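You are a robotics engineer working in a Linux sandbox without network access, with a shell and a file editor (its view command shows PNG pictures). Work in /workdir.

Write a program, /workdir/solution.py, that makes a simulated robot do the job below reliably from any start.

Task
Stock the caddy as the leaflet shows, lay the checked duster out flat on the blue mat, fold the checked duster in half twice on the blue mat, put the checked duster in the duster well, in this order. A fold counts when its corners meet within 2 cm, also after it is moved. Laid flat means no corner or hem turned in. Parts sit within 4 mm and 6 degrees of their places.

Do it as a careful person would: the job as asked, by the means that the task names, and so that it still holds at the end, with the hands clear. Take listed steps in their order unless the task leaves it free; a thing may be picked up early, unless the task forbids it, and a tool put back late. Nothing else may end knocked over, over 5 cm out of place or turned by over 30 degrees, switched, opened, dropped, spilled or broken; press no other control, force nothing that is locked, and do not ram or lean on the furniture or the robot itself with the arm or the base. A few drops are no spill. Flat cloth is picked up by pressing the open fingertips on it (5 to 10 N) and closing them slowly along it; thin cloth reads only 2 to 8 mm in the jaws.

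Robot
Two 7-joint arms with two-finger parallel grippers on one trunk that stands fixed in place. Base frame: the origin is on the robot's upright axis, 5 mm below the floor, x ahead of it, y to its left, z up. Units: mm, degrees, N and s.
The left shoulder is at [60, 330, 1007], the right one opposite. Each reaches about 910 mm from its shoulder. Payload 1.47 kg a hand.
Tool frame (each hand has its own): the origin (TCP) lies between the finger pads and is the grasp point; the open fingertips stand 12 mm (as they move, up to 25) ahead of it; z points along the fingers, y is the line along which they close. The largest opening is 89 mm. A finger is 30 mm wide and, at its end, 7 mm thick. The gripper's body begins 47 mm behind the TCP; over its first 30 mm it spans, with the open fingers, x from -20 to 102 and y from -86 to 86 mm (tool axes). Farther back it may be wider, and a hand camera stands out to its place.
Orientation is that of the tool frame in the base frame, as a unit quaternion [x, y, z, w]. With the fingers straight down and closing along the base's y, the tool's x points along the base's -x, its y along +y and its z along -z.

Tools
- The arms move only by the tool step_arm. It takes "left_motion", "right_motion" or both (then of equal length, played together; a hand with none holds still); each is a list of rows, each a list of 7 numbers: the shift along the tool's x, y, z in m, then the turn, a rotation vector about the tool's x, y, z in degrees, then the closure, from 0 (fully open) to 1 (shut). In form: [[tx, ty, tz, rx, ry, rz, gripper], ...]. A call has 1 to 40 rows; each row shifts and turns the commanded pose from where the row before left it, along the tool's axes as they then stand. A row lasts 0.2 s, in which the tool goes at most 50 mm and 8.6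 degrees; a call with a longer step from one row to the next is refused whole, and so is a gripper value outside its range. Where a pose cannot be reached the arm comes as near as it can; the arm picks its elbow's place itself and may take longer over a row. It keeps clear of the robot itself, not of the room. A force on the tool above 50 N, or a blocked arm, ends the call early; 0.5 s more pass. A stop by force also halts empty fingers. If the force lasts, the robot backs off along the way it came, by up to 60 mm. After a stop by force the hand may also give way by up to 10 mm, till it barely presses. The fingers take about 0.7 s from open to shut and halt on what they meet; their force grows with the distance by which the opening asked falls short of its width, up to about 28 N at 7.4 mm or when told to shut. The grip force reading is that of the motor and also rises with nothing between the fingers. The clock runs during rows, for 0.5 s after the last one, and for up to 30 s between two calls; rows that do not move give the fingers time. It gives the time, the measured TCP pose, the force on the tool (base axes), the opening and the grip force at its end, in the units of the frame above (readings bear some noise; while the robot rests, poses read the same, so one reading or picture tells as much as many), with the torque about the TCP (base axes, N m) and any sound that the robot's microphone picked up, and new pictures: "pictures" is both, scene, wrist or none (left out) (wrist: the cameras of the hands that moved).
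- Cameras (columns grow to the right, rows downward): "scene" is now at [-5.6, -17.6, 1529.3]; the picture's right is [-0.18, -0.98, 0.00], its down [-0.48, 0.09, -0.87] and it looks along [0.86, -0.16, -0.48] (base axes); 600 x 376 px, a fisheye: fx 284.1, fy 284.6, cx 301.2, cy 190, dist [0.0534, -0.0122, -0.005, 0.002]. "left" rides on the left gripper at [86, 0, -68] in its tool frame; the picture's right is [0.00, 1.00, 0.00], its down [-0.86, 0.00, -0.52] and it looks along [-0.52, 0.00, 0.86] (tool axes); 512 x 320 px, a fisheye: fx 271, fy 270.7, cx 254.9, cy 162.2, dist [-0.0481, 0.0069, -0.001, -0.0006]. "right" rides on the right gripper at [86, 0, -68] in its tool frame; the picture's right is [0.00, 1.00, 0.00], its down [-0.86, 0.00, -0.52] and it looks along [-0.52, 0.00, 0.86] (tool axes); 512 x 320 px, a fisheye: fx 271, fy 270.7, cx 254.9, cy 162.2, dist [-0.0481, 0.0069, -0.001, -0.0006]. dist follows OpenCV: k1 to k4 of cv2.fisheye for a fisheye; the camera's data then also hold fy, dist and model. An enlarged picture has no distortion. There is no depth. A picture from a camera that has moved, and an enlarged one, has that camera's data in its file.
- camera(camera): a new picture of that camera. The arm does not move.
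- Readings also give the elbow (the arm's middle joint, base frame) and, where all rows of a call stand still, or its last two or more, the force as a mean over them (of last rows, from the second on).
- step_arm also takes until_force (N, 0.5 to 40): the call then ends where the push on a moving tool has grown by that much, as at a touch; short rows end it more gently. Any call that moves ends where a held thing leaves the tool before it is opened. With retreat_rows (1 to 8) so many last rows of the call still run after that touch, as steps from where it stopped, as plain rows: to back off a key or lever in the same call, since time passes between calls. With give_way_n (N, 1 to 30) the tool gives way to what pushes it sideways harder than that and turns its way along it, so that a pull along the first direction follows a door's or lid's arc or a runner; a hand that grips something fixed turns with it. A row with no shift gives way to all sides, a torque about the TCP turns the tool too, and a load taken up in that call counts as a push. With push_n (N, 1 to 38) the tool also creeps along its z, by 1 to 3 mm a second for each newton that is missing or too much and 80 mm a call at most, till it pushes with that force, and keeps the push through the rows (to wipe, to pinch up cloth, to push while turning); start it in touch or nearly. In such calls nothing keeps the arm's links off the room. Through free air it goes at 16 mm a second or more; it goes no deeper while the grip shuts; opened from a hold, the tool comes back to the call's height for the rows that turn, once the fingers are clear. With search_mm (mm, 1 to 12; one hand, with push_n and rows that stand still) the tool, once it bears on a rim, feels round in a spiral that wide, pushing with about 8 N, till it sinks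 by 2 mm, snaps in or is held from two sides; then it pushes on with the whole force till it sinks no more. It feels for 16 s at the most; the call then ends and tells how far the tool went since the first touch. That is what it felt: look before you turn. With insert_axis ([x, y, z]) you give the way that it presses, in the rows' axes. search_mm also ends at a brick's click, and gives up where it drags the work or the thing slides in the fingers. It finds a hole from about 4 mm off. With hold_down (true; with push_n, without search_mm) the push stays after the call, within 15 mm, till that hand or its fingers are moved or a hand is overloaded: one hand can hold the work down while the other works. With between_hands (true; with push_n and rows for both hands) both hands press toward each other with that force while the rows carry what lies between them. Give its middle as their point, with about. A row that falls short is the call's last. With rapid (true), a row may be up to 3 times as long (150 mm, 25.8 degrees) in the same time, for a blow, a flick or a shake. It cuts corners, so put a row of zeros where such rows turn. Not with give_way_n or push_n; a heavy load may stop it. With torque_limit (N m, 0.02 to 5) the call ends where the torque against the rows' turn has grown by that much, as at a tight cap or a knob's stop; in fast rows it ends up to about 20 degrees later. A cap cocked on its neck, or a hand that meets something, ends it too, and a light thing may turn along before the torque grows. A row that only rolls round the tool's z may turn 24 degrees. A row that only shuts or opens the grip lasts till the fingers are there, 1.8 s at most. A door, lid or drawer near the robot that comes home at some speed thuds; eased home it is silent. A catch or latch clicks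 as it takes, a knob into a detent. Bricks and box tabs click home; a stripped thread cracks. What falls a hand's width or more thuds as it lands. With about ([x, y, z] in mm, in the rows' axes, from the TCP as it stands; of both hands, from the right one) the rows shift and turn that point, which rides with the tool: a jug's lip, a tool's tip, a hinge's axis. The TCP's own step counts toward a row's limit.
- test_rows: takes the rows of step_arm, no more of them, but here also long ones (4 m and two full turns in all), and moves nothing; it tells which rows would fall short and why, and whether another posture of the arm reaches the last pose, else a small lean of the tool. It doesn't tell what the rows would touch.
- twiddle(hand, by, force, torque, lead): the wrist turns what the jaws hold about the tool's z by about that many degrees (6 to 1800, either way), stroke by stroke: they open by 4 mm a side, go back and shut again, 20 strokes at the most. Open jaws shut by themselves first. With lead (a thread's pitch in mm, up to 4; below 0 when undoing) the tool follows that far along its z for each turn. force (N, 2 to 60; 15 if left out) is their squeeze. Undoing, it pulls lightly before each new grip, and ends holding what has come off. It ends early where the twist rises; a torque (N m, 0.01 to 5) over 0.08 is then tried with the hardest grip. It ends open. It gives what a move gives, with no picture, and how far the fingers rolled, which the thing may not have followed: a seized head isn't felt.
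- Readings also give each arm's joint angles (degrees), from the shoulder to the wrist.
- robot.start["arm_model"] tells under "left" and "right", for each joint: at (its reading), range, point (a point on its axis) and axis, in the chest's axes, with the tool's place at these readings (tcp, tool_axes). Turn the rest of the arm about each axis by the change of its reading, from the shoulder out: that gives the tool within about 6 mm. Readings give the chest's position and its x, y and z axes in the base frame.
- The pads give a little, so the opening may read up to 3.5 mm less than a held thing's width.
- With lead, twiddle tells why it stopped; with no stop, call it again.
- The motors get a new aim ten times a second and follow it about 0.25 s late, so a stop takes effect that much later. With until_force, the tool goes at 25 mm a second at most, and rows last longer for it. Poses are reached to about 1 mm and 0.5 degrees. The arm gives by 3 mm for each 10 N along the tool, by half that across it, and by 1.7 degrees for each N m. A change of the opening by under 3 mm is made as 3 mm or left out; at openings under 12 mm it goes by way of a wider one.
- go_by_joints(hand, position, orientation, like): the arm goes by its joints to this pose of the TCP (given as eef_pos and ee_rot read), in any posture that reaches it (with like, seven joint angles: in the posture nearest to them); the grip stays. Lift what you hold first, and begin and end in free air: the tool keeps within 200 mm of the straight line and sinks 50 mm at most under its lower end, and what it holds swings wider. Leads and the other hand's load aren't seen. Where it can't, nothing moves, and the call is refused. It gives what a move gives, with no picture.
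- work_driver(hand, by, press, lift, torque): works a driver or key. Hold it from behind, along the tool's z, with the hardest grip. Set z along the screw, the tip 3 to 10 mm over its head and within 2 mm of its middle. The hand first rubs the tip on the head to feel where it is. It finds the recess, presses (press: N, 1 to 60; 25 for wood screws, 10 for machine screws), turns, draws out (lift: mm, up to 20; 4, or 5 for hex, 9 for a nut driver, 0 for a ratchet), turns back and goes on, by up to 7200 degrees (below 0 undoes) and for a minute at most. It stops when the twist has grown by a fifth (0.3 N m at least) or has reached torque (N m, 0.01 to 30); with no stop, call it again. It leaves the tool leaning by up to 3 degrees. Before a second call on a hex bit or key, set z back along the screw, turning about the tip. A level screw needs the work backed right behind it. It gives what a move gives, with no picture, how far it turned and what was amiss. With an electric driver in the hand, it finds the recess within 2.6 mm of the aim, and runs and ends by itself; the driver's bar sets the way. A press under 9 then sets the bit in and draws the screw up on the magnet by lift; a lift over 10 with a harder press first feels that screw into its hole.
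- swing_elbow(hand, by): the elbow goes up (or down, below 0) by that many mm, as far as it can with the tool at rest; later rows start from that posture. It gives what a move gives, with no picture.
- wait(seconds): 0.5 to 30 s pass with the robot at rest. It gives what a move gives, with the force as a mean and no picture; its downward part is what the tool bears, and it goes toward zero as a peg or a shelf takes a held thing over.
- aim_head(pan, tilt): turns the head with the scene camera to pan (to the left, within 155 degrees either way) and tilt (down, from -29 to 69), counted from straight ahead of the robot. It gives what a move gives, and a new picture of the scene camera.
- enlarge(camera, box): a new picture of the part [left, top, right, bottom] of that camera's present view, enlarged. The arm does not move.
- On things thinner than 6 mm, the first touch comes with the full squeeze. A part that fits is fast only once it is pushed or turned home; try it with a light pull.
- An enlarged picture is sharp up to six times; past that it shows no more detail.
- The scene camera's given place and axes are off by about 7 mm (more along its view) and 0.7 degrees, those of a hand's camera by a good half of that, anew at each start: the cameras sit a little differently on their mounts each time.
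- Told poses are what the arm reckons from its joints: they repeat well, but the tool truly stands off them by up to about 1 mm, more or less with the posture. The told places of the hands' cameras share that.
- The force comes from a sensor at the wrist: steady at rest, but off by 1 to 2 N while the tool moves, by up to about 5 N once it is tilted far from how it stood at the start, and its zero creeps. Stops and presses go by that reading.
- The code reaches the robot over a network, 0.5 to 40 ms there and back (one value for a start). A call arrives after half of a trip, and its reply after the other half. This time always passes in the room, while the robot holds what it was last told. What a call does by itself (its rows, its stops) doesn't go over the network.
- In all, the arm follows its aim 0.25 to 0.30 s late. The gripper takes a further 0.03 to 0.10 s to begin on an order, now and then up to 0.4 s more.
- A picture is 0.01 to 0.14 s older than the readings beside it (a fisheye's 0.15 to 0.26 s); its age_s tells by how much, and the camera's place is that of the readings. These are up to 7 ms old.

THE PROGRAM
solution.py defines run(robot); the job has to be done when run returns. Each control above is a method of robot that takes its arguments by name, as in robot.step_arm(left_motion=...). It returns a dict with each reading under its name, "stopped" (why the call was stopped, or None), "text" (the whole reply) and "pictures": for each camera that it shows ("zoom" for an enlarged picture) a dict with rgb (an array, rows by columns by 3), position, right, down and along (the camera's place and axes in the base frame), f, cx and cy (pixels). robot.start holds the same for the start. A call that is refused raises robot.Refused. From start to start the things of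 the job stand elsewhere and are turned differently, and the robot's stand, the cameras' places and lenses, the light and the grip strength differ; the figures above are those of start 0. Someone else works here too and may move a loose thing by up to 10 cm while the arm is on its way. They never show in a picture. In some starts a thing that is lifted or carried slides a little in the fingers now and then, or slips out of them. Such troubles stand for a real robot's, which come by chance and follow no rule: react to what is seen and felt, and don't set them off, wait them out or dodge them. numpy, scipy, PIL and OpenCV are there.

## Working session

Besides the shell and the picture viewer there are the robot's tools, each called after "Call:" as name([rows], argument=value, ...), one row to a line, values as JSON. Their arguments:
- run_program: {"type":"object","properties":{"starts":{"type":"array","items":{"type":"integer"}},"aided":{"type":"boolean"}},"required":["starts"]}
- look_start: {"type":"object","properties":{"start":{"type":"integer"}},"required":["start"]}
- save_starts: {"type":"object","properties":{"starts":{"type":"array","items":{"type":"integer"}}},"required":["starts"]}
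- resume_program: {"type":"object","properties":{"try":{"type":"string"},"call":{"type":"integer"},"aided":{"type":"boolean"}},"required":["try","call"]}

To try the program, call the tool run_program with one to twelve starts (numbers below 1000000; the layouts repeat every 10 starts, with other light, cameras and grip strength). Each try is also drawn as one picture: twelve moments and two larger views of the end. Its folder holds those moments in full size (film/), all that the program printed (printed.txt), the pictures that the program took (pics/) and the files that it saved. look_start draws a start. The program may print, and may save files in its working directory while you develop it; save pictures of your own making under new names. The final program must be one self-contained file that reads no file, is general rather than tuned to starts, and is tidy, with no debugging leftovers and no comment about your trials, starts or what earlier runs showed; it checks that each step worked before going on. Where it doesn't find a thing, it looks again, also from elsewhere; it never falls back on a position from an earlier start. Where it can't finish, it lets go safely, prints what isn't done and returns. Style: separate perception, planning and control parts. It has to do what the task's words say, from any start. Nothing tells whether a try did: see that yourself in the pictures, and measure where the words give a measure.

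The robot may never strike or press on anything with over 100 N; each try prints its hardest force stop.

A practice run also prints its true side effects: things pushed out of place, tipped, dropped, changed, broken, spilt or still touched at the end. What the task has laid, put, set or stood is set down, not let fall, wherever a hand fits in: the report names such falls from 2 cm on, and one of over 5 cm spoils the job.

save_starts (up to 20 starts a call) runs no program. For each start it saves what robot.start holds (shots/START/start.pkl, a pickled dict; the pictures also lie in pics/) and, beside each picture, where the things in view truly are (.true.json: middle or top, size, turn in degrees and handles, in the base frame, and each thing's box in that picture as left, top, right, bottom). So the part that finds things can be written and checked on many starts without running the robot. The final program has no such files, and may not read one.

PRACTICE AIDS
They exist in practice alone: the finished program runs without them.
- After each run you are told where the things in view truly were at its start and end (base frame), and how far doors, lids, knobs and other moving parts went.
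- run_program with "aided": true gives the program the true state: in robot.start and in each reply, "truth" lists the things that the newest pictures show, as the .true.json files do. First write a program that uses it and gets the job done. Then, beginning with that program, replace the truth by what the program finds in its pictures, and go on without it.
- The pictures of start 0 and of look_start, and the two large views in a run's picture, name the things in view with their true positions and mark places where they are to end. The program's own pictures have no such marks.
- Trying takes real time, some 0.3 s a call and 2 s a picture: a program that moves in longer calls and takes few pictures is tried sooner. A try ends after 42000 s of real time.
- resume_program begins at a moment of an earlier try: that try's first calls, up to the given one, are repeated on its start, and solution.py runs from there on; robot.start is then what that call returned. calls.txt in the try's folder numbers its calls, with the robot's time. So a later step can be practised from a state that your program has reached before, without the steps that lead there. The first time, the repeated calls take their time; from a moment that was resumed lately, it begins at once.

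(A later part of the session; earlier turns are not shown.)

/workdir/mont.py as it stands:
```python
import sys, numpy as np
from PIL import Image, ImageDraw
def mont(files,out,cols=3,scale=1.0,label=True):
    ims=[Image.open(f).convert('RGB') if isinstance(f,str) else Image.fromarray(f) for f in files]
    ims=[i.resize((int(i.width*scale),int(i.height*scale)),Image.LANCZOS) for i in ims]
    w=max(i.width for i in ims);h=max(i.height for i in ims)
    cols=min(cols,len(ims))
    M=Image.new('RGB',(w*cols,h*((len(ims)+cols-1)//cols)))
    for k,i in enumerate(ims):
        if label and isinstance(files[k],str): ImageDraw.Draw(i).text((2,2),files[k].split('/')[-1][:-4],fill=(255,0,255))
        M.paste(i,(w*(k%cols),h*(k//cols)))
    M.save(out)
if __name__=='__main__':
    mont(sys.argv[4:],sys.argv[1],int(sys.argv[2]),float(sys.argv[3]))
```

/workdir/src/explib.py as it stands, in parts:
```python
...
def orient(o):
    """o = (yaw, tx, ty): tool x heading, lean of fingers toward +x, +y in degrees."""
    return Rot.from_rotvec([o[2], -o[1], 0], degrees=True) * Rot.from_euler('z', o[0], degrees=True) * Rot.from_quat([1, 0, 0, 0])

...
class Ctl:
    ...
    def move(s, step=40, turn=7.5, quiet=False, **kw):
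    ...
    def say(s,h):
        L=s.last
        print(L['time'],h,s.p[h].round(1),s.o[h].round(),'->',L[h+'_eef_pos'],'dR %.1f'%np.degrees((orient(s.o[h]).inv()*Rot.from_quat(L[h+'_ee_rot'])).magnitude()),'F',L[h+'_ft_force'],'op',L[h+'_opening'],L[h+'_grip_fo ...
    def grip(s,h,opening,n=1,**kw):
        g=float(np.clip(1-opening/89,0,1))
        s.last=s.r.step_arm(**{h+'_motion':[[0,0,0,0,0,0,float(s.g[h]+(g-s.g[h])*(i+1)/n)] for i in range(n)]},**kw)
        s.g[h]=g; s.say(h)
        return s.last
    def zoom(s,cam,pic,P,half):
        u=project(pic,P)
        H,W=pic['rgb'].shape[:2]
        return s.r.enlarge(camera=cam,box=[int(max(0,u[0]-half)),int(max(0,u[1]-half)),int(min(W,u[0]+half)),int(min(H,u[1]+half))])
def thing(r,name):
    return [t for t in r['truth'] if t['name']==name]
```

View /workdir/tmp/a.png

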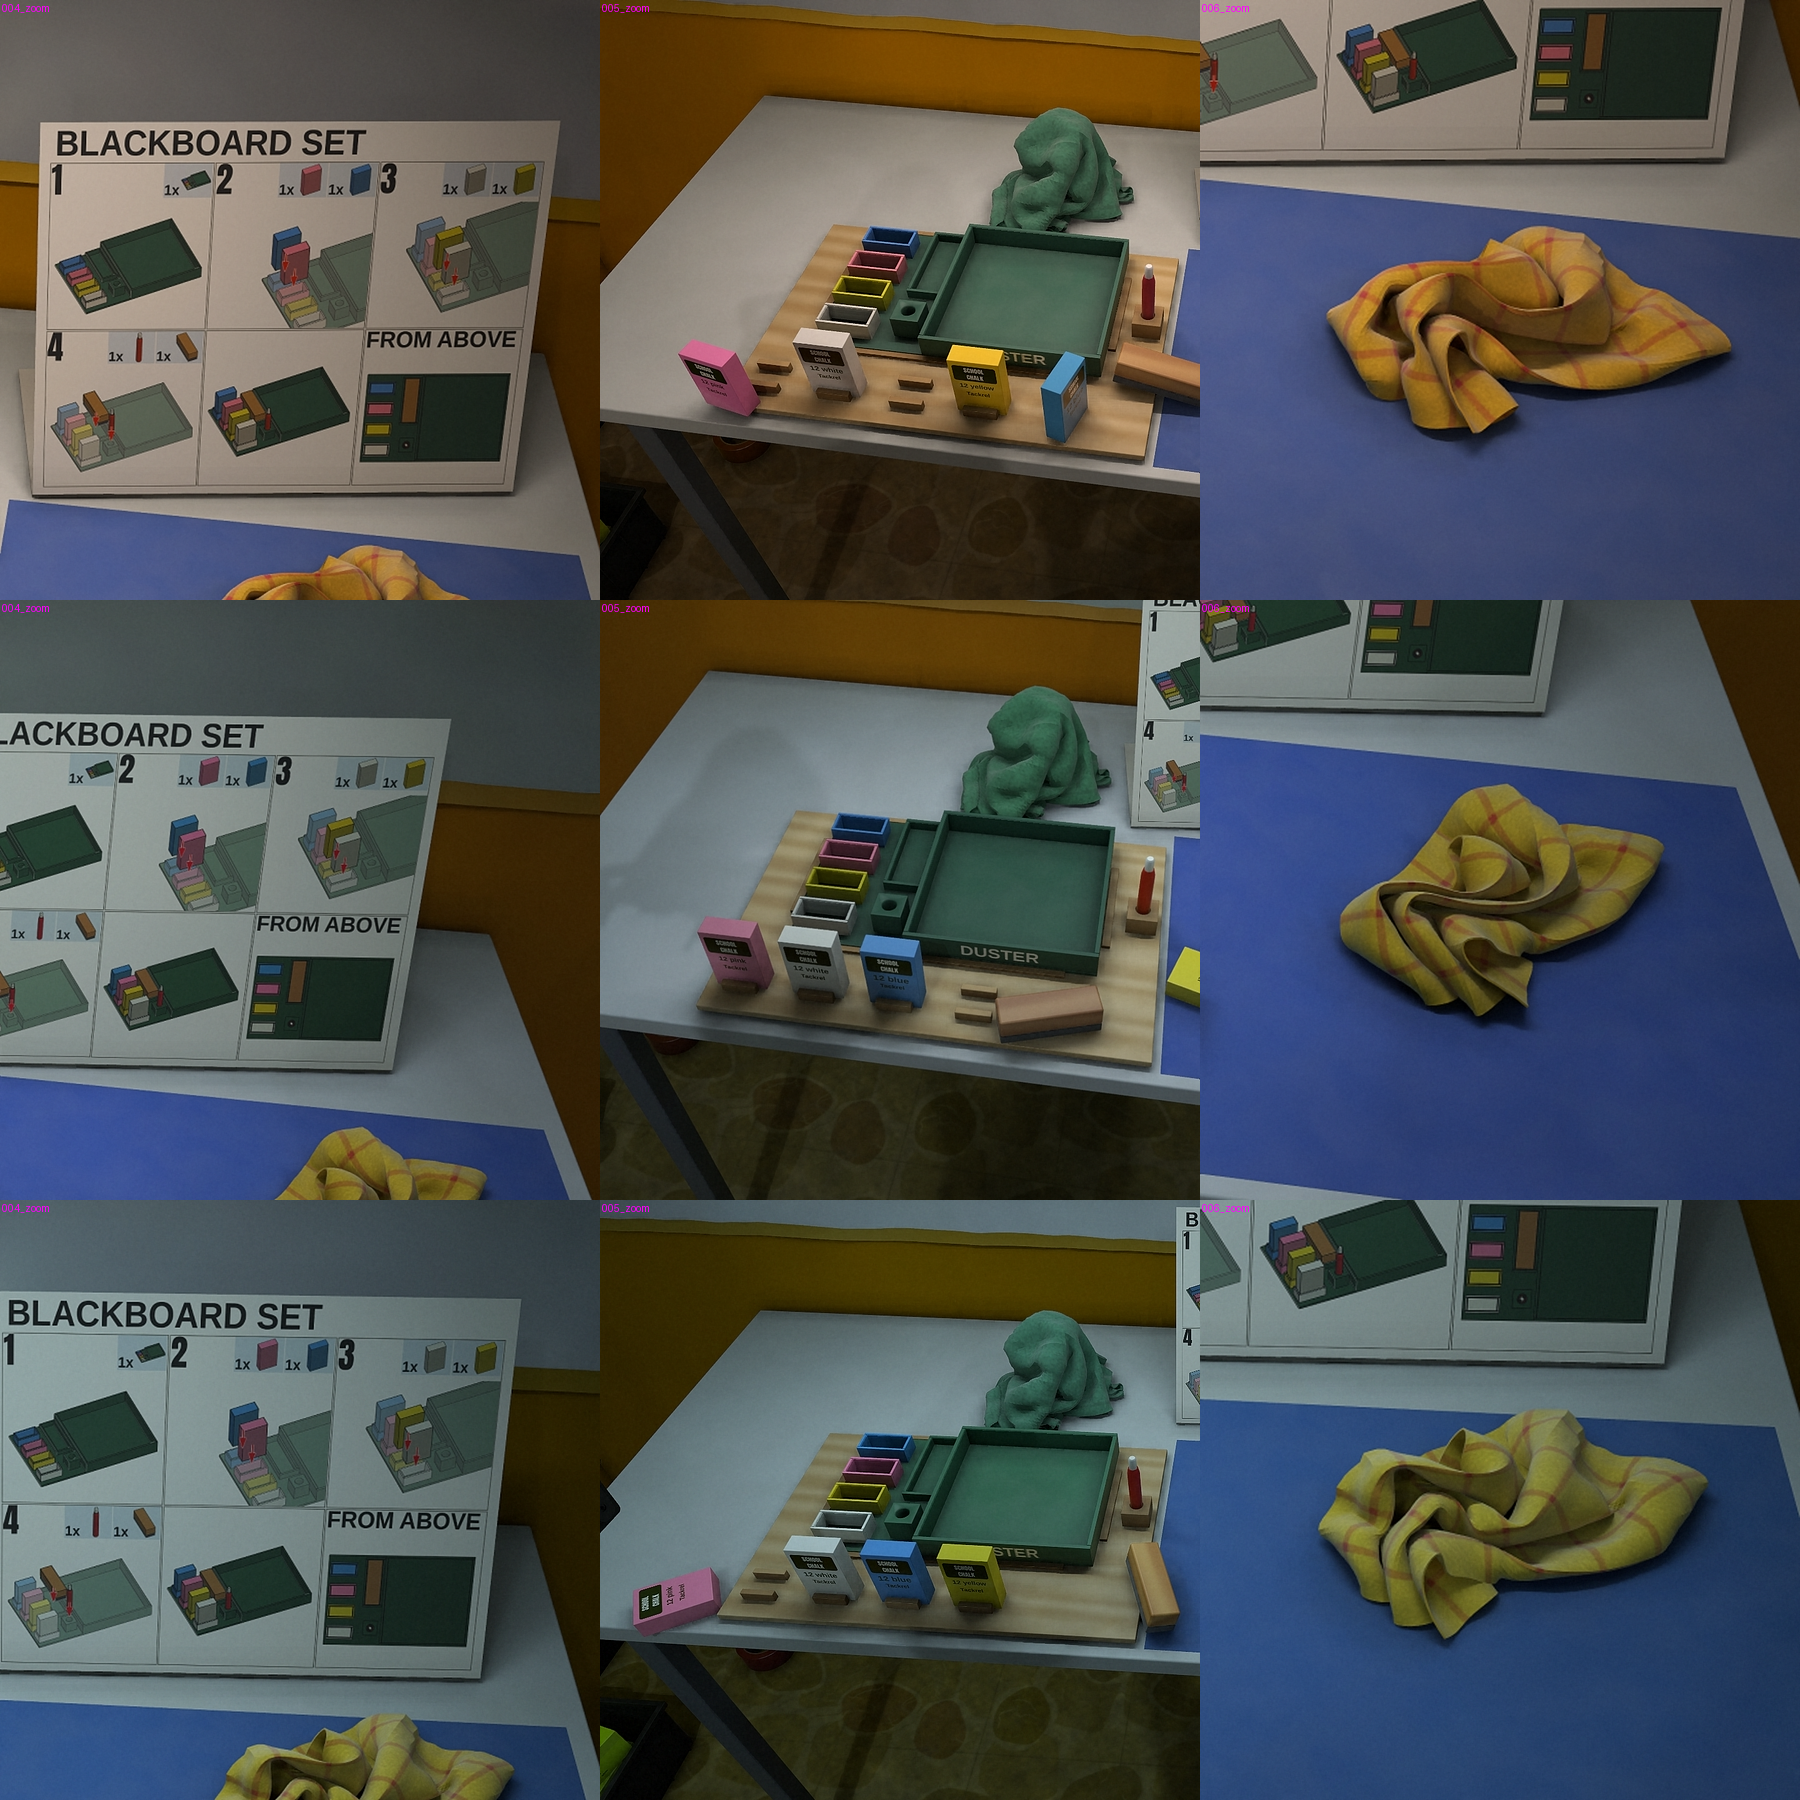

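View /workdir/tmp/a.png

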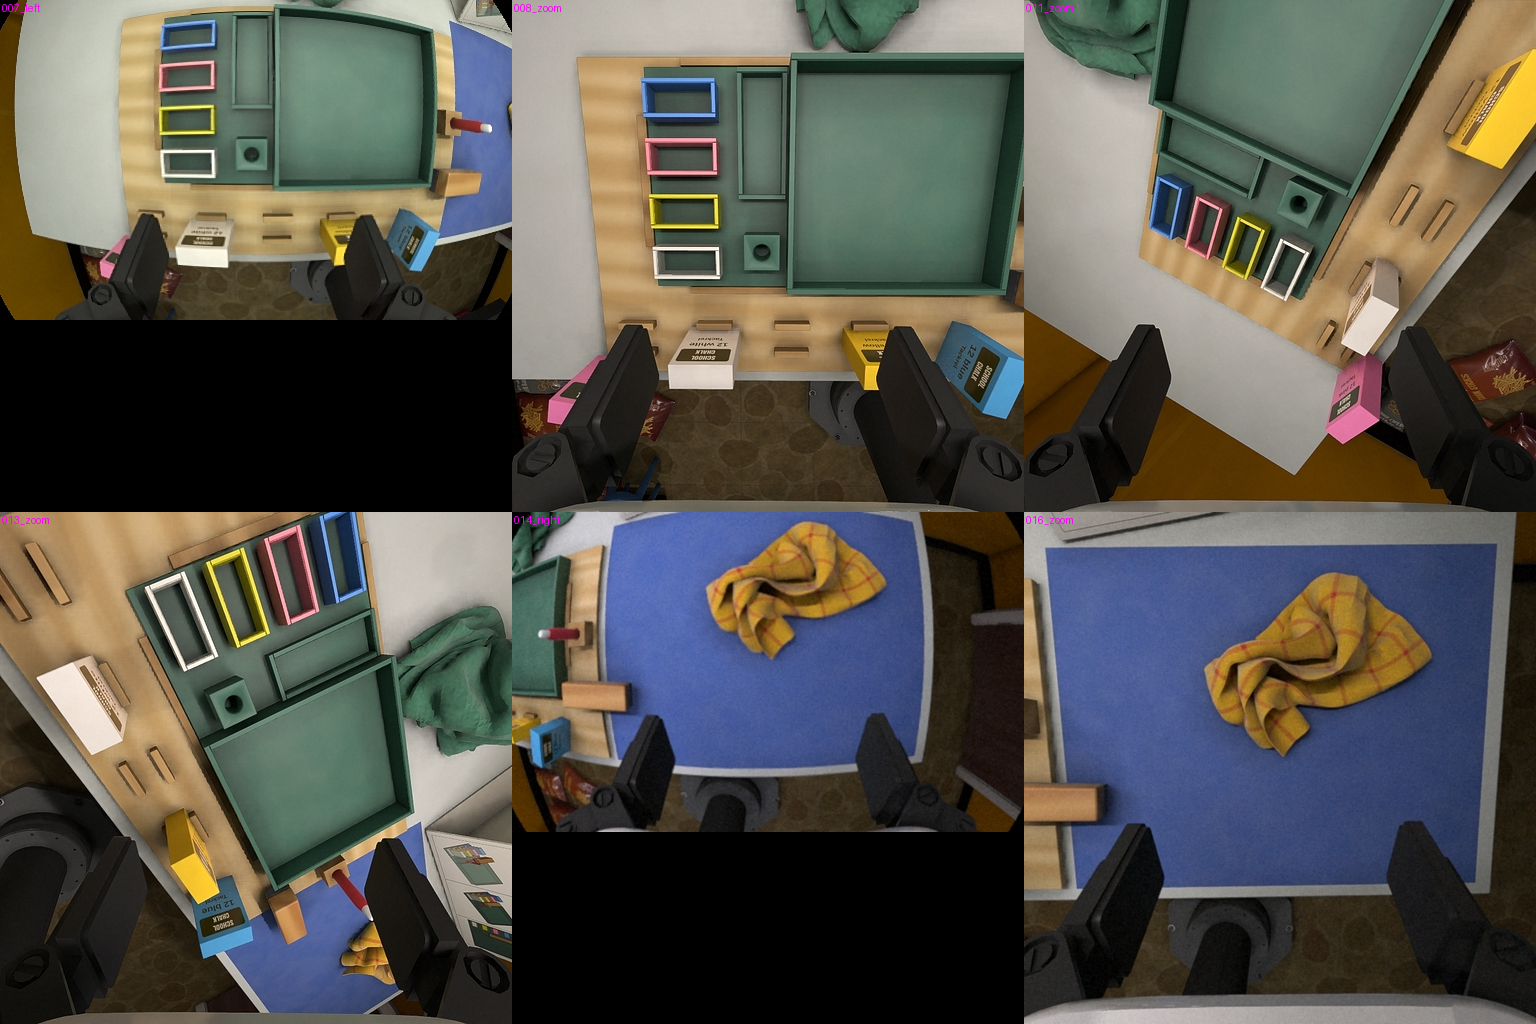

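```bash
cd /workdir; cat >> src/explib.py <<'EOF'
import builtins
_log=open('log.txt','w')
def print(*a):
    builtins.print(*a,file=_log,flush=True)
def corners(r):
    t=thing(r,'checked duster')
    if not t: return None
    print('   corners',t[0]['own_corners'],t[0]['lies_open'],t[0]['top_z'])
    return np.array(t[0]['own_corners'])
def pinch(c,h,push=6,n=8):
    g0=c.g[h]
    rows=[[0,0,0,0,0,0,g0]]*5+[[0,0,0,0,0,0,float(g0+(1-g0)*(i+1)/n)] for i in range(n)]+[[0,0,0,0,0,0,1.0]]*2
    c.last=c.r.step_arm(**{h+'_motion':rows},push_n=push); c.g[h]=1.0
    c.say(h); c.p[h]=np.array(c.last[h+'_eef_pos'])
EOF
cat src/explib.py > solution.py; cat >> solution.py <<'EOF'

def run(robot):
    c=Ctl(robot)
    c.move(left=([400,300,1080],[0,0,0]),right=([450,-400,1080],[0,0,0]))
    r=robot.aim_head(pan=-10,tilt=40)
    pic=r['pictures']['scene']
    m=np.array(thing(r,'blue mat')[0]['top'])
    K=corners(r)
    p=K[1]+[8,12,0]
    c.grip('right',45)
    c.move(right=([p[0],p[1],m[2]+100],[0,0,0]),pictures='wrist')
    c.move(right=([p[0],p[1],m[2]+32],[0,0,0]),pictures='wrist')
    c.move(right=([p[0],p[1],m[2]+10],[0,0,0]),step=2,until_force=3,pictures='wrist')
    print(c.last['text'])
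    pinch(c,'right')
    print(c.last['text'])
    robot.camera(camera='right')
    c.move(right=([p[0],p[1],m[2]+150],[0,0,0]),step=20,pictures='wrist')
    c.move(right=([560,-120,m[2]+520],[0,0,0]),step=25,pictures='both')
    corners(c.last)
    for y in (0,60,120,-60,-120):
        c.move(right=(None,[y,0,0]))
        corners(c.zoom('scene',pic,c.p['right']-[0,0,220],95))
    robot.wait(seconds=2)
    corners(c.zoom('scene',pic,c.p['right']-[0,0,220],95))
EOF
```

```text
(no output)
```

Call:
run_program(starts=[4], aided=true)

```text
start 4: the program ran to its end; ended at 46 s after 22 calls; force stops 0; side effects: chalk cloth is still touched; picture: runs/005_start4/film.png
truly, at the start (base frame, mm): chalk carton middle [520.0, 564.0, 801.0], turned 79.0 degrees; chalk carton middle [561.0, 451.0, 801.0], turned -90.0 degrees; chalk carton middle [553.0, 174.0, 801.0], turned 165.0 degrees; chalk carton middle [562.0, 275.0, 801.0], turned -90.0 degrees; board rubber middle [626.0, 75.0, 776.0], turned 177.0 degrees; chalk holder middle [716.0, 105.0, 810.0], turned -90.0 degrees; checked duster middle [763.0, -196.0, 764.0], its own corners [[747.0, -144.0, 748.0], [671.0, -176.0, 763.0], [808.0, -312.0, 748.0], [799.0, -149.0, 753.0]], 29% lying open; blue mat top [705.0, -169.0, 747.0], turned -90.0 degrees; duster well top [735.0, 260.0, 763.0], turned -90.0 degrees
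truly, at the end (base frame, mm): chalk carton middle [520.0, 564.0, 801.0], turned 79.0 degrees; chalk carton middle [561.0, 451.0, 801.0], turned -90.0 degrees; chalk carton middle [553.0, 174.0, 801.0], turned 165.0 degrees; chalk carton middle [562.0, 275.0, 801.0], turned -90.0 degrees; board rubber middle [626.0, 75.0, 776.0], turned 177.0 degrees; chalk holder middle [716.0, 105.0, 810.0], turned -90.0 degrees; checked duster middle [554.0, -155.0, 1063.0], its own corners [[583.0, -131.0, 1054.0], [584.0, -119.0, 1174.0], [599.0, -124.0, 964.0], [540.0, -199.0, 905.0]], 17% lying open; blue mat top [705.0, -169.0, 747.0], turned -90.0 degrees; duster well top [735.0, 260.0, 763.0], turned -90.0 degrees; caddy kit board middle [687.0, 331.0, 765.0], turned -90.0 degrees
```

```bash
cd /workdir; D=$(ls -d runs/* | tail -1); cat $D/log.txt | grep -v '^left_\|^right_\|^chest'; python3 mont.py tmp/a.png 4 0.75 $(ls $D/pics/*.png | tail -n +5)
```

```text
5.6 left [ 400.  300. 1080.] [0. 0. 0.] -> [400.1, 299.8, 1080.5] dR 0.3 F [0.3, -0.1, -0.3] op 88.9 0.2 j [ 26. -28. -16. 124.  -7.  84.  13.] None
5.6 right [ 450. -400. 1080.] [0. 0. 0.] -> [450.4, -400.2, 1080.4] dR 0.3 F [0.2, 0.1, 0.0] op 88.9 0.3 j [ 22. -18. -27. 114.  -8.  82.  -2.] None
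   corners [[747.0, -144.0, 748.0], [671.0, -176.0, 763.0], [808.0, -312.0, 748.0], [799.0, -149.0, 753.0]] 0.29 803.0
8.0 right [ 450. -400. 1080.] [0. 0. 0.] -> [450.2, -400.1, 1080.4] dR 0.2 F [0.1, 0.0, 0.1] op 45.2 0.1 j [ 22. -18. -27. 114.  -8.  82.  -2.] None
11.6 right [ 679. -164.  847.] [0. 0. 0.] -> [678.1, -164.4, 848.2] dR 0.2 F [-0.2, -0.1, 0.2] op 45.2 0.1 j [ 28.  41. -18.  80.  14.  61.   8.] None
12.7 right [ 679. -164.  779.] [0. 0. 0.] -> [678.8, -164.9, 779.7] dR 0.2 F [-0.2, 0.2, 0.1] op 45.2 0.1 j [ 27.  47. -16.  82.  15.  54.   7.] None
14.4 right [ 679. -164.  757.] [0. 0. 0.] -> [679.2, -164.7, 773.1] dR 0.1 F [-0.3, -0.1, 1.0] op 45.2 0.4 j [ 27.  48. -16.  82.  15.  53.   7.] stopped in row 6 (right hand): the force on the tool changed by as much as was asked; the commanded pose now lies on the row's line, as far along as the tool got
time: 14.4
right joints allow a turn about the tool's z of: [190.0, -210.0]
head pan, tilt: [-9.9, 40.0]
stopped in row 6 (right hand): the force on the tool changed by as much as was asked; the commanded pose now lies on the row's line, as far along as the tool got
24.0 right [ 679.2 -164.7  773.1] [0. 0. 0.] -> [680.4, -164.3, 773.8] dR 0.5 F [-0.2, -0.7, 5.6] op 4.7 3.4 j [ 27.  48. -16.  82.  15.  52.   7.] None
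time: 24.0
right joints allow a turn about the tool's z of: [190.0, -210.0]
head pan, tilt: [-9.9, 40.0]
26.1 right [ 679. -164.  897.] [0. 0. 0.] -> [677.4, -164.1, 892.2] dR 0.2 F [0.2, -0.2, 0.0] op 3.1 28.1 j [ 27.  38. -17.  77.  12.  66.   9.] None
29.7 right [ 560. -120. 1267.] [0. 0. 0.] -> [579.2, -127.8, 1194.7] dR 0.2 F [0.1, 0.1, -0.5] op 3.1 28.0 j [ 26.  35. -15.  29.  10. 117.  18.] None
   corners [[594.0, -120.0, 1053.0], [571.0, -128.0, 1178.0], [568.0, -136.0, 976.0], [668.0, -108.0, 918.0]] 0.18 1203.0
31.2 right [ 560. -120. 1267.] [0. 0. 0.] -> [579.1, -127.6, 1193.5] dR 0.2 F [0.0, -0.2, 0.1] op 3.1 27.9 j [ 27.  34. -15.  31.   9. 116.  18.] None
   corners [[595.0, -122.0, 1053.0], [571.0, -128.0, 1176.0], [565.0, -137.0, 975.0], [665.0, -110.0, 916.0]] 0.18 1201.0
33.7 right [ 560. -120. 1267.] [60.  0.  0.] -> [579.3, -127.2, 1193.4] dR 0.1 F [-0.2, -0.2, -0.2] op 3.1 28.3 j [ 24.  35.  -6.  29.   4. 117. -40.] None
   corners [[585.0, -105.0, 1050.0], [576.0, -133.0, 1176.0], [587.0, -147.0, 973.0], [598.0, -45.0, 914.0]] 0.18 1201.0
36.0 right [ 560. -120. 1267.] [120.   0.   0.] -> [578.7, -127.4, 1193.1] dR 0.3 F [0.0, -0.5, 0.1] op 3.1 27.8 j [ 20.  33.   3.  32.  -2. 115. -98.] None
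   corners [[565.0, -112.0, 1053.0], [582.0, -131.0, 1177.0], [596.0, -128.0, 973.0], [506.0, -82.0, 916.0]] 0.17 1202.0
41.4 right [ 560. -120. 1267.] [-60.   0.   0.] -> [579.2, -127.1, 1193.1] dR 0.3 F [-0.2, -0.2, 0.2] op 3.1 27.6 j [ 27.  35. -18.  29.  11. 117.  78.] None
   corners [[583.0, -126.0, 1055.0], [575.0, -120.0, 1176.0], [585.0, -114.0, 966.0], [622.0, -200.0, 907.0]] 0.18 1198.0
43.6 right [ 560. -120. 1267.] [-120.    0.    0.] -> [579.6, -127.4, 1193.2] dR 0.3 F [-0.1, 0.3, -0.4] op 3.1 28.1 j [ 30.  36. -24.  29.  16. 117. 136.] None
   corners [[586.0, -129.0, 1051.0], [584.0, -119.0, 1174.0], [599.0, -126.0, 965.0], [539.0, -192.0, 903.0]] 0.17 1197.0
   corners [[583.0, -131.0, 1054.0], [584.0, -119.0, 1174.0], [599.0, -124.0, 964.0], [540.0, -199.0, 905.0]] 0.17 1197.0
```

View /workdir/tmp/a.png

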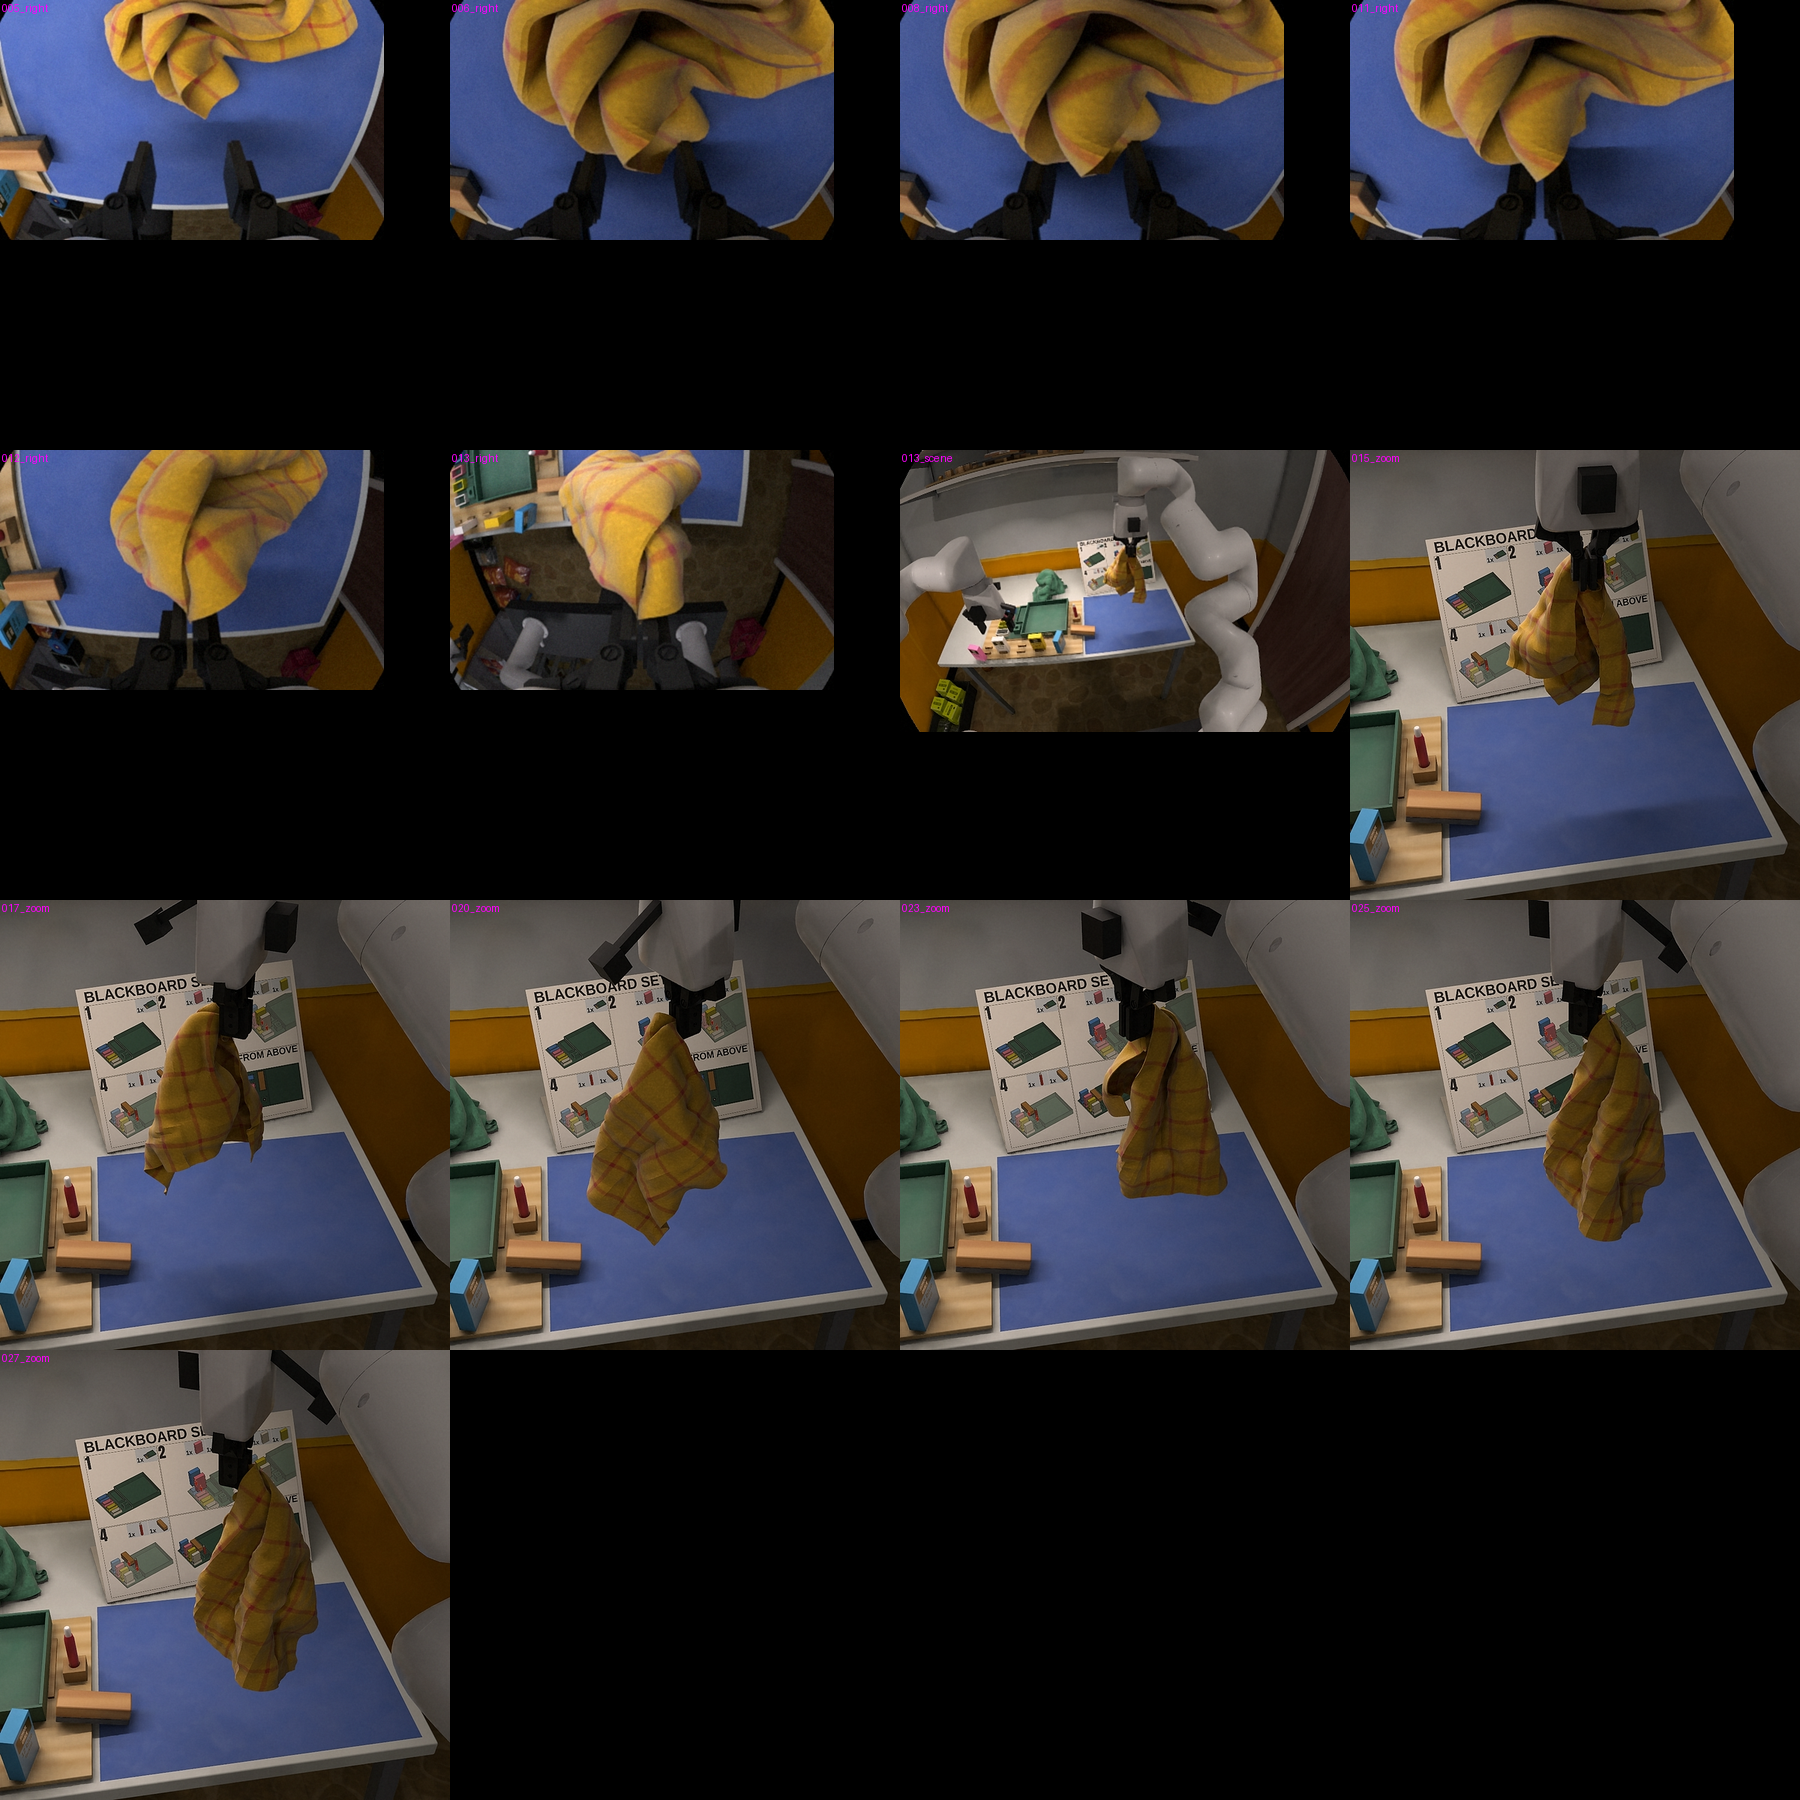

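```bash
cd /workdir; cat src/explib.py > solution.py; cat >> solution.py <<'EOF'

def shake(c,h,d,n=4,k=1):
    v=orient(c.o[h]).inv().apply(d)/1000
    rows=([[*map(float,v),0,0,0,1.0]]*k+[[*map(float,-v),0,0,0,1.0]]*k)*n
    c.last=c.r.step_arm(**{h+'_motion':rows+[[0,0,0,0,0,0,1.0]]*4},rapid=True); c.say(h)
def run(robot):
    c=Ctl(robot)
    t=time.time()
    c.move(left=([470,190,1050],[90,0,-100]),right=([480,-130,1250],[0,0,0]))
    print(time.time()-t)
    def look():
        t=time.time()
        corners(robot.enlarge(camera='left',box=[96,0,416,320])); print('pic',time.time()-t)
    look()
    c.move(right=(None,[-90,0,0])); look()
    t=time.time()
    shake(c,'right',[0,0,-100]); print('shake',time.time()-t); look()
    shake(c,'right',[100,0,0]); look()
    shake(c,'right',[0,0,-148]); look()
    c.move(right=(None,[0,0,0])); look()
EOF
```

```text
(no output)
```

Call:
resume_program(try="005_start4", call=12, aided=true)

```text
start 4: the program ran to its end; ended at 62 s after 12 calls; force stops 0; side effects: chalk cloth is still touched; picture: runs/006_start4/film.png
truly, at the start (base frame, mm): chalk carton middle [520.0, 564.0, 801.0], turned 79.0 degrees; chalk carton middle [561.0, 451.0, 801.0], turned -90.0 degrees; chalk carton middle [553.0, 174.0, 801.0], turned 165.0 degrees; chalk carton middle [562.0, 275.0, 801.0], turned -90.0 degrees; board rubber middle [626.0, 75.0, 776.0], turned 177.0 degrees; chalk holder middle [716.0, 105.0, 810.0], turned -90.0 degrees; checked duster middle [763.0, -196.0, 764.0], its own corners [[747.0, -144.0, 748.0], [671.0, -176.0, 763.0], [808.0, -312.0, 748.0], [799.0, -149.0, 753.0]], 29% lying open; blue mat top [705.0, -169.0, 747.0], turned -90.0 degrees; duster well top [735.0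, 260.0, 763.0], turned -90.0 degrees
truly, at the end (base frame, mm): chalk carton middle [520.0, 564.0, 801.0], turned 79.0 degrees; chalk carton middle [561.0, 451.0, 801.0], turned -90.0 degrees; chalk carton middle [553.0, 174.0, 801.0], turned 165.0 degrees; chalk carton middle [562.0, 275.0, 801.0], turned -90.0 degrees; board rubber middle [626.0, 75.0, 776.0], turned 177.0 degrees; chalk holder middle [716.0, 105.0, 810.0], turned -90.0 degrees; checked duster middle [562.0, -134.0, 1121.0], its own corners [[544.0, -131.0, 1106.0], [512.0, -131.0, 1232.0], [510.0, -125.0, 1022.0], [601.0, -107.0, 965.0]], 16% lying open; blue mat top [705.0, -169.0, 747.0], turned -90.0 degrees; duster well top [735.0, 260.0, 763.0], turned -90.0 degrees; caddy kit board middle [687.0, 331.0, 765.0], turned -90.0 degrees; blackboard caddy middle [735.0, 331.0, 776.0], turned -90.0 degrees
```

```bash
cd /workdir; D=$(ls -d runs/* | tail -1); cat $D/log.txt | grep -v '^left_\|^right_\|^chest'; python3 mont.py tmp/a.png 3 1 $(ls $D/pics/*zoom.png | tail -n 6)
```

```text
37.1 left [ 470.  190. 1050.] [  90.    0. -100.] -> [470.4, 190.5, 1050.0] dR 0.3 F [-0.4, 0.0, 0.2] op 88.9 0.1 j [ 22.  14. -41. 131.  87. 117.  38.] None
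37.1 right [ 480. -130. 1250.] [0. 0. 0.] -> [479.8, -129.9, 1250.9] dR 0.3 F [-0.3, 0.2, -0.3] op 3.1 27.7 j [ 36.  12. -14.  54.   3. 115.  23.] None
23.023276805877686
   corners [[494.0, -124.0, 1110.0], [472.0, -130.0, 1234.0], [465.0, -140.0, 1033.0], [563.0, -114.0, 973.0]] 0.18 1259.0
pic 1.1092710494995117
40.1 right [ 480. -130. 1250.] [-90.   0.   0.] -> [480.2, -130.0, 1250.4] dR 0.2 F [-0.1, 0.2, 0.0] op 3.1 27.8 j [ 41.  12. -21.  54.   5. 115. 112.] None
   corners [[485.0, -139.0, 1110.0], [480.0, -120.0, 1232.0], [486.0, -119.0, 1027.0], [483.0, -211.0, 967.0]] 0.18 1257.0
pic 0.7175872325897217
44.2 right [ 480. -130. 1250.] [-90.   0.   0.] -> [480.6, -130.5, 1251.0] dR 0.4 F [-0.1, 0.2, 0.3] op 3.1 28.1 j [ 38.  12. -17.  54.   4. 115. 113.] None
shake 17.073079109191895
   corners [[480.0, -142.0, 1110.0], [481.0, -121.0, 1233.0], [490.0, -125.0, 1021.0], [487.0, -218.0, 964.0]] 0.17 1255.0
pic 1.0869238376617432
45.6 right [ 480. -130. 1250.] [-90.   0.   0.] -> [520.2, -130.4, 1250.4] dR 0.2 F [0.2, -0.2, 0.0] op 3.1 27.7 j [ 28.  32. -16.  21.  10. 127. 110.] None
   corners [[518.0, -138.0, 1110.0], [520.0, -121.0, 1232.0], [520.0, -130.0, 1019.0], [521.0, -212.0, 963.0]] 0.17 1254.0
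pic 0.7648398876190186
58.7 right [ 480. -130. 1250.] [-90.   0.   0.] -> [519.9, -131.1, 1250.0] dR 0.2 F [0.3, -0.1, 0.0] op 3.1 28.1 j [ 35.  32. -37.  24.  24. 127. 106.] None
   corners [[519.0, -141.0, 1110.0], [520.0, -121.0, 1232.0], [531.0, -124.0, 1021.0], [530.0, -217.0, 964.0]] 0.17 1254.0
pic 0.9880750179290771
61.7 right [ 480. -130. 1250.] [0. 0. 0.] -> [520.1, -130.3, 1250.2] dR 0.2 F [0.2, -0.1, -0.1] op 3.1 27.9 j [ 31.  30. -22.  25.  14. 126.  19.] None
   corners [[543.0, -131.0, 1105.0], [512.0, -131.0, 1232.0], [509.0, -125.0, 1022.0], [601.0, -106.0, 964.0]] 0.17 1254.0
pic 0.6284360885620117
```

View /workdir/tmp/a.png

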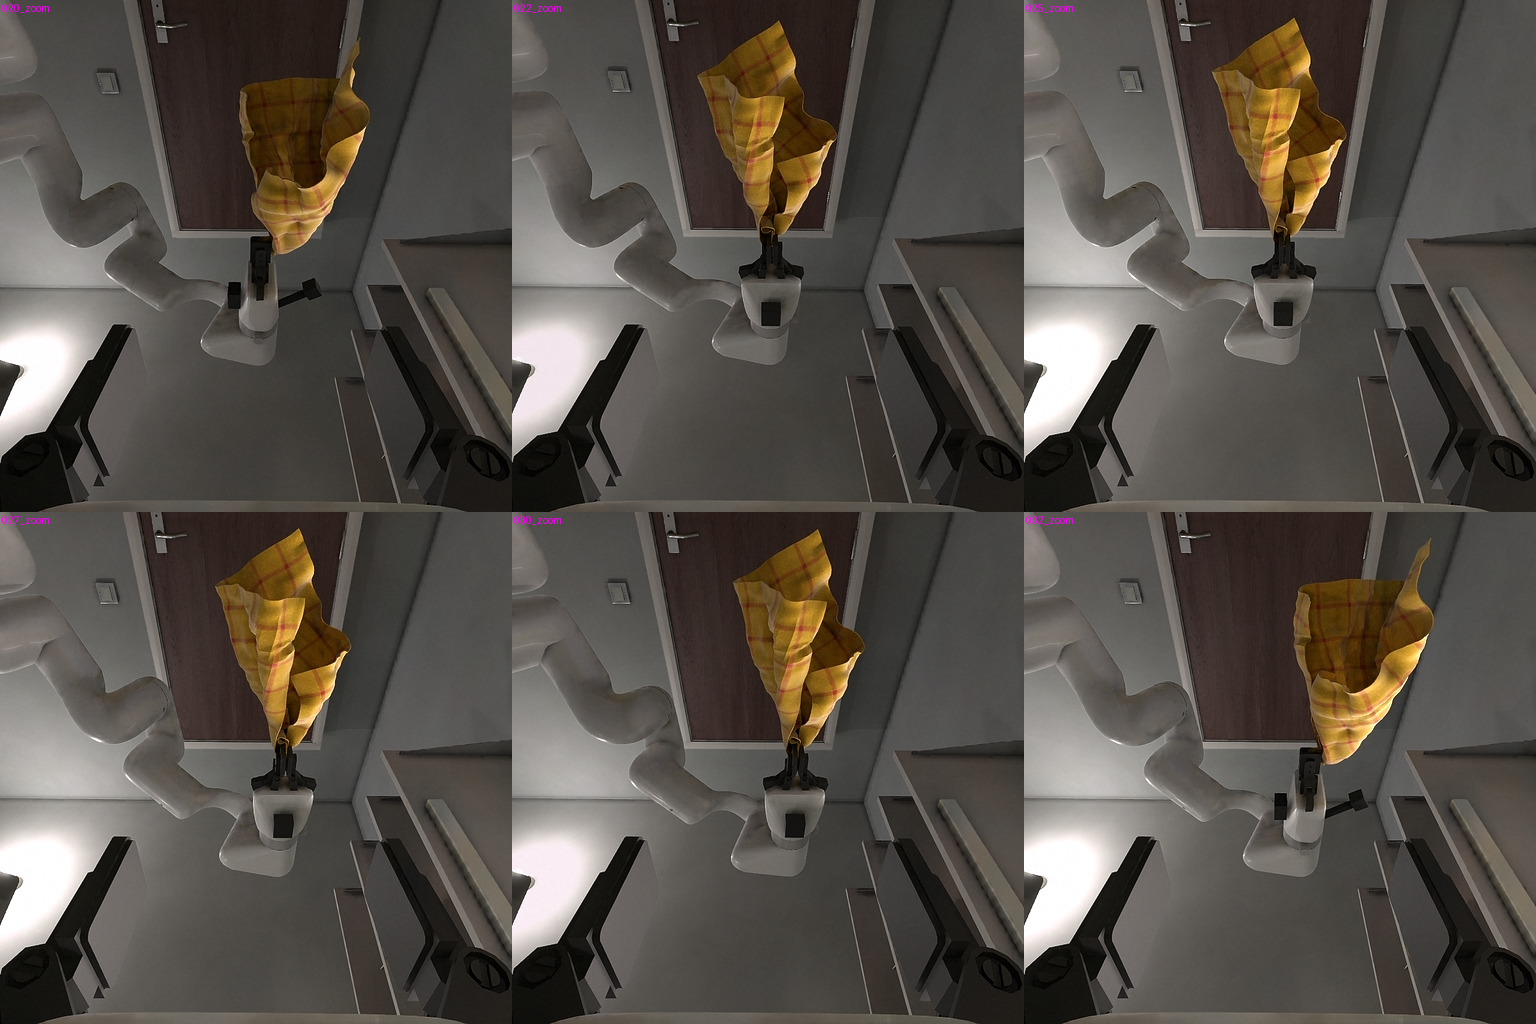

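```bash
cd /workdir; cat src/explib.py > solution.py; cat >> solution.py <<'EOF'

SH={'left':np.array([60,330,1007.]),'right':np.array([60,-330,1007.])}
def lean(h,p,lim=625):
    d=np.asarray(p,float)-SH[h]; r=np.hypot(d[0],d[1])
    for a in range(0,91,2):
        s,co=np.sin(np.radians(a)),np.cos(np.radians(a))
        if np.hypot(r-247*s-76*co,d[2]+247*co-76*s)<lim: break
    return [a*d[0]/r,a*d[1]/r]
def pinch2(c,h,push=6,n=6):
    g0=c.g[h]
    rows=[[0,0,0,0,0,0,g0]]*3+[[0.0002*(-1)**i,0,0,0,0,0,float(g0+(1-g0)*(i+1)/n)] for i in range(n)]+[[0,0,0,0,0,0,1.0]]*2
    c.last=c.r.step_arm(**{h+'_motion':rows},push_n=push); c.g[h]=1.0
    c.say(h); c.p[h]=np.array(c.last[h+'_eef_pos'])
def grab(c,p,yaw,z,op=30):
    h='right'
    c.g[h]=1-op/89
    o=[yaw,*lean(h,[p[0],p[1],z+60])]
    ax=orient(o).apply([0,0,1])
    q=np.array([p[0],p[1],z])-25*ax
    c.move(right=(q+[0,0,70],o))
    c.move(right=(q+[0,0,8],o))
    c.move(right=(q+[0,0,-10],o),step=2,until_force=3,pictures='wrist')
    pinch2(c,h)
    c.move(right=(q+[0,0,70],o),step=20,pictures='wrist')
def lay(c,m,yaw,H,sgn):
    a=m+[-20,-170*sgn,H]
    c.move(right=(a,[yaw,*lean('right',a)]),step=35)
    corners(c.zoom('scene',c.pic,a-[0,0,220],85))
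    b=m+[-20,190*sgn,35]
    mid=m+[-20,80*sgn,170]
    c.move(right=(mid,[yaw,*lean('right',mid)]),step=30)
    c.move(right=(b,[yaw,*lean('right',b)]),step=30)
    c.grip('right',50)
    c.move(right=(b+[0,20*sgn,100],None))
    c.move(right=(m+[-70,0,280],[0,25,0]))
    return corners(c.r.enlarge(camera='right',box=[96,0,416,320]))
def run(robot):
    c=Ctl(robot); t0=time.time()
    c.move(left=([400,400,1080],[0,0,0]),right=([450,-400,1080],[0,0,0]))
    r=robot.aim_head(pan=-10,tilt=40)
    c.pic=r['pictures']['scene']
    m=np.array(thing(r,'blue mat')[0]['top'])
    K=corners(r)
    ctr=np.array(thing(r,'checked duster')[0]['centre'])
    d=(ctr-K[1])[:2]; d/=np.linalg.norm(d)
    grab(c,K[1][:2]+d*5,90,m[2],30)
    K=lay(c,m,0,470,1)
    print('real',time.time()-t0)
EOF
```

```text
(no output)
```

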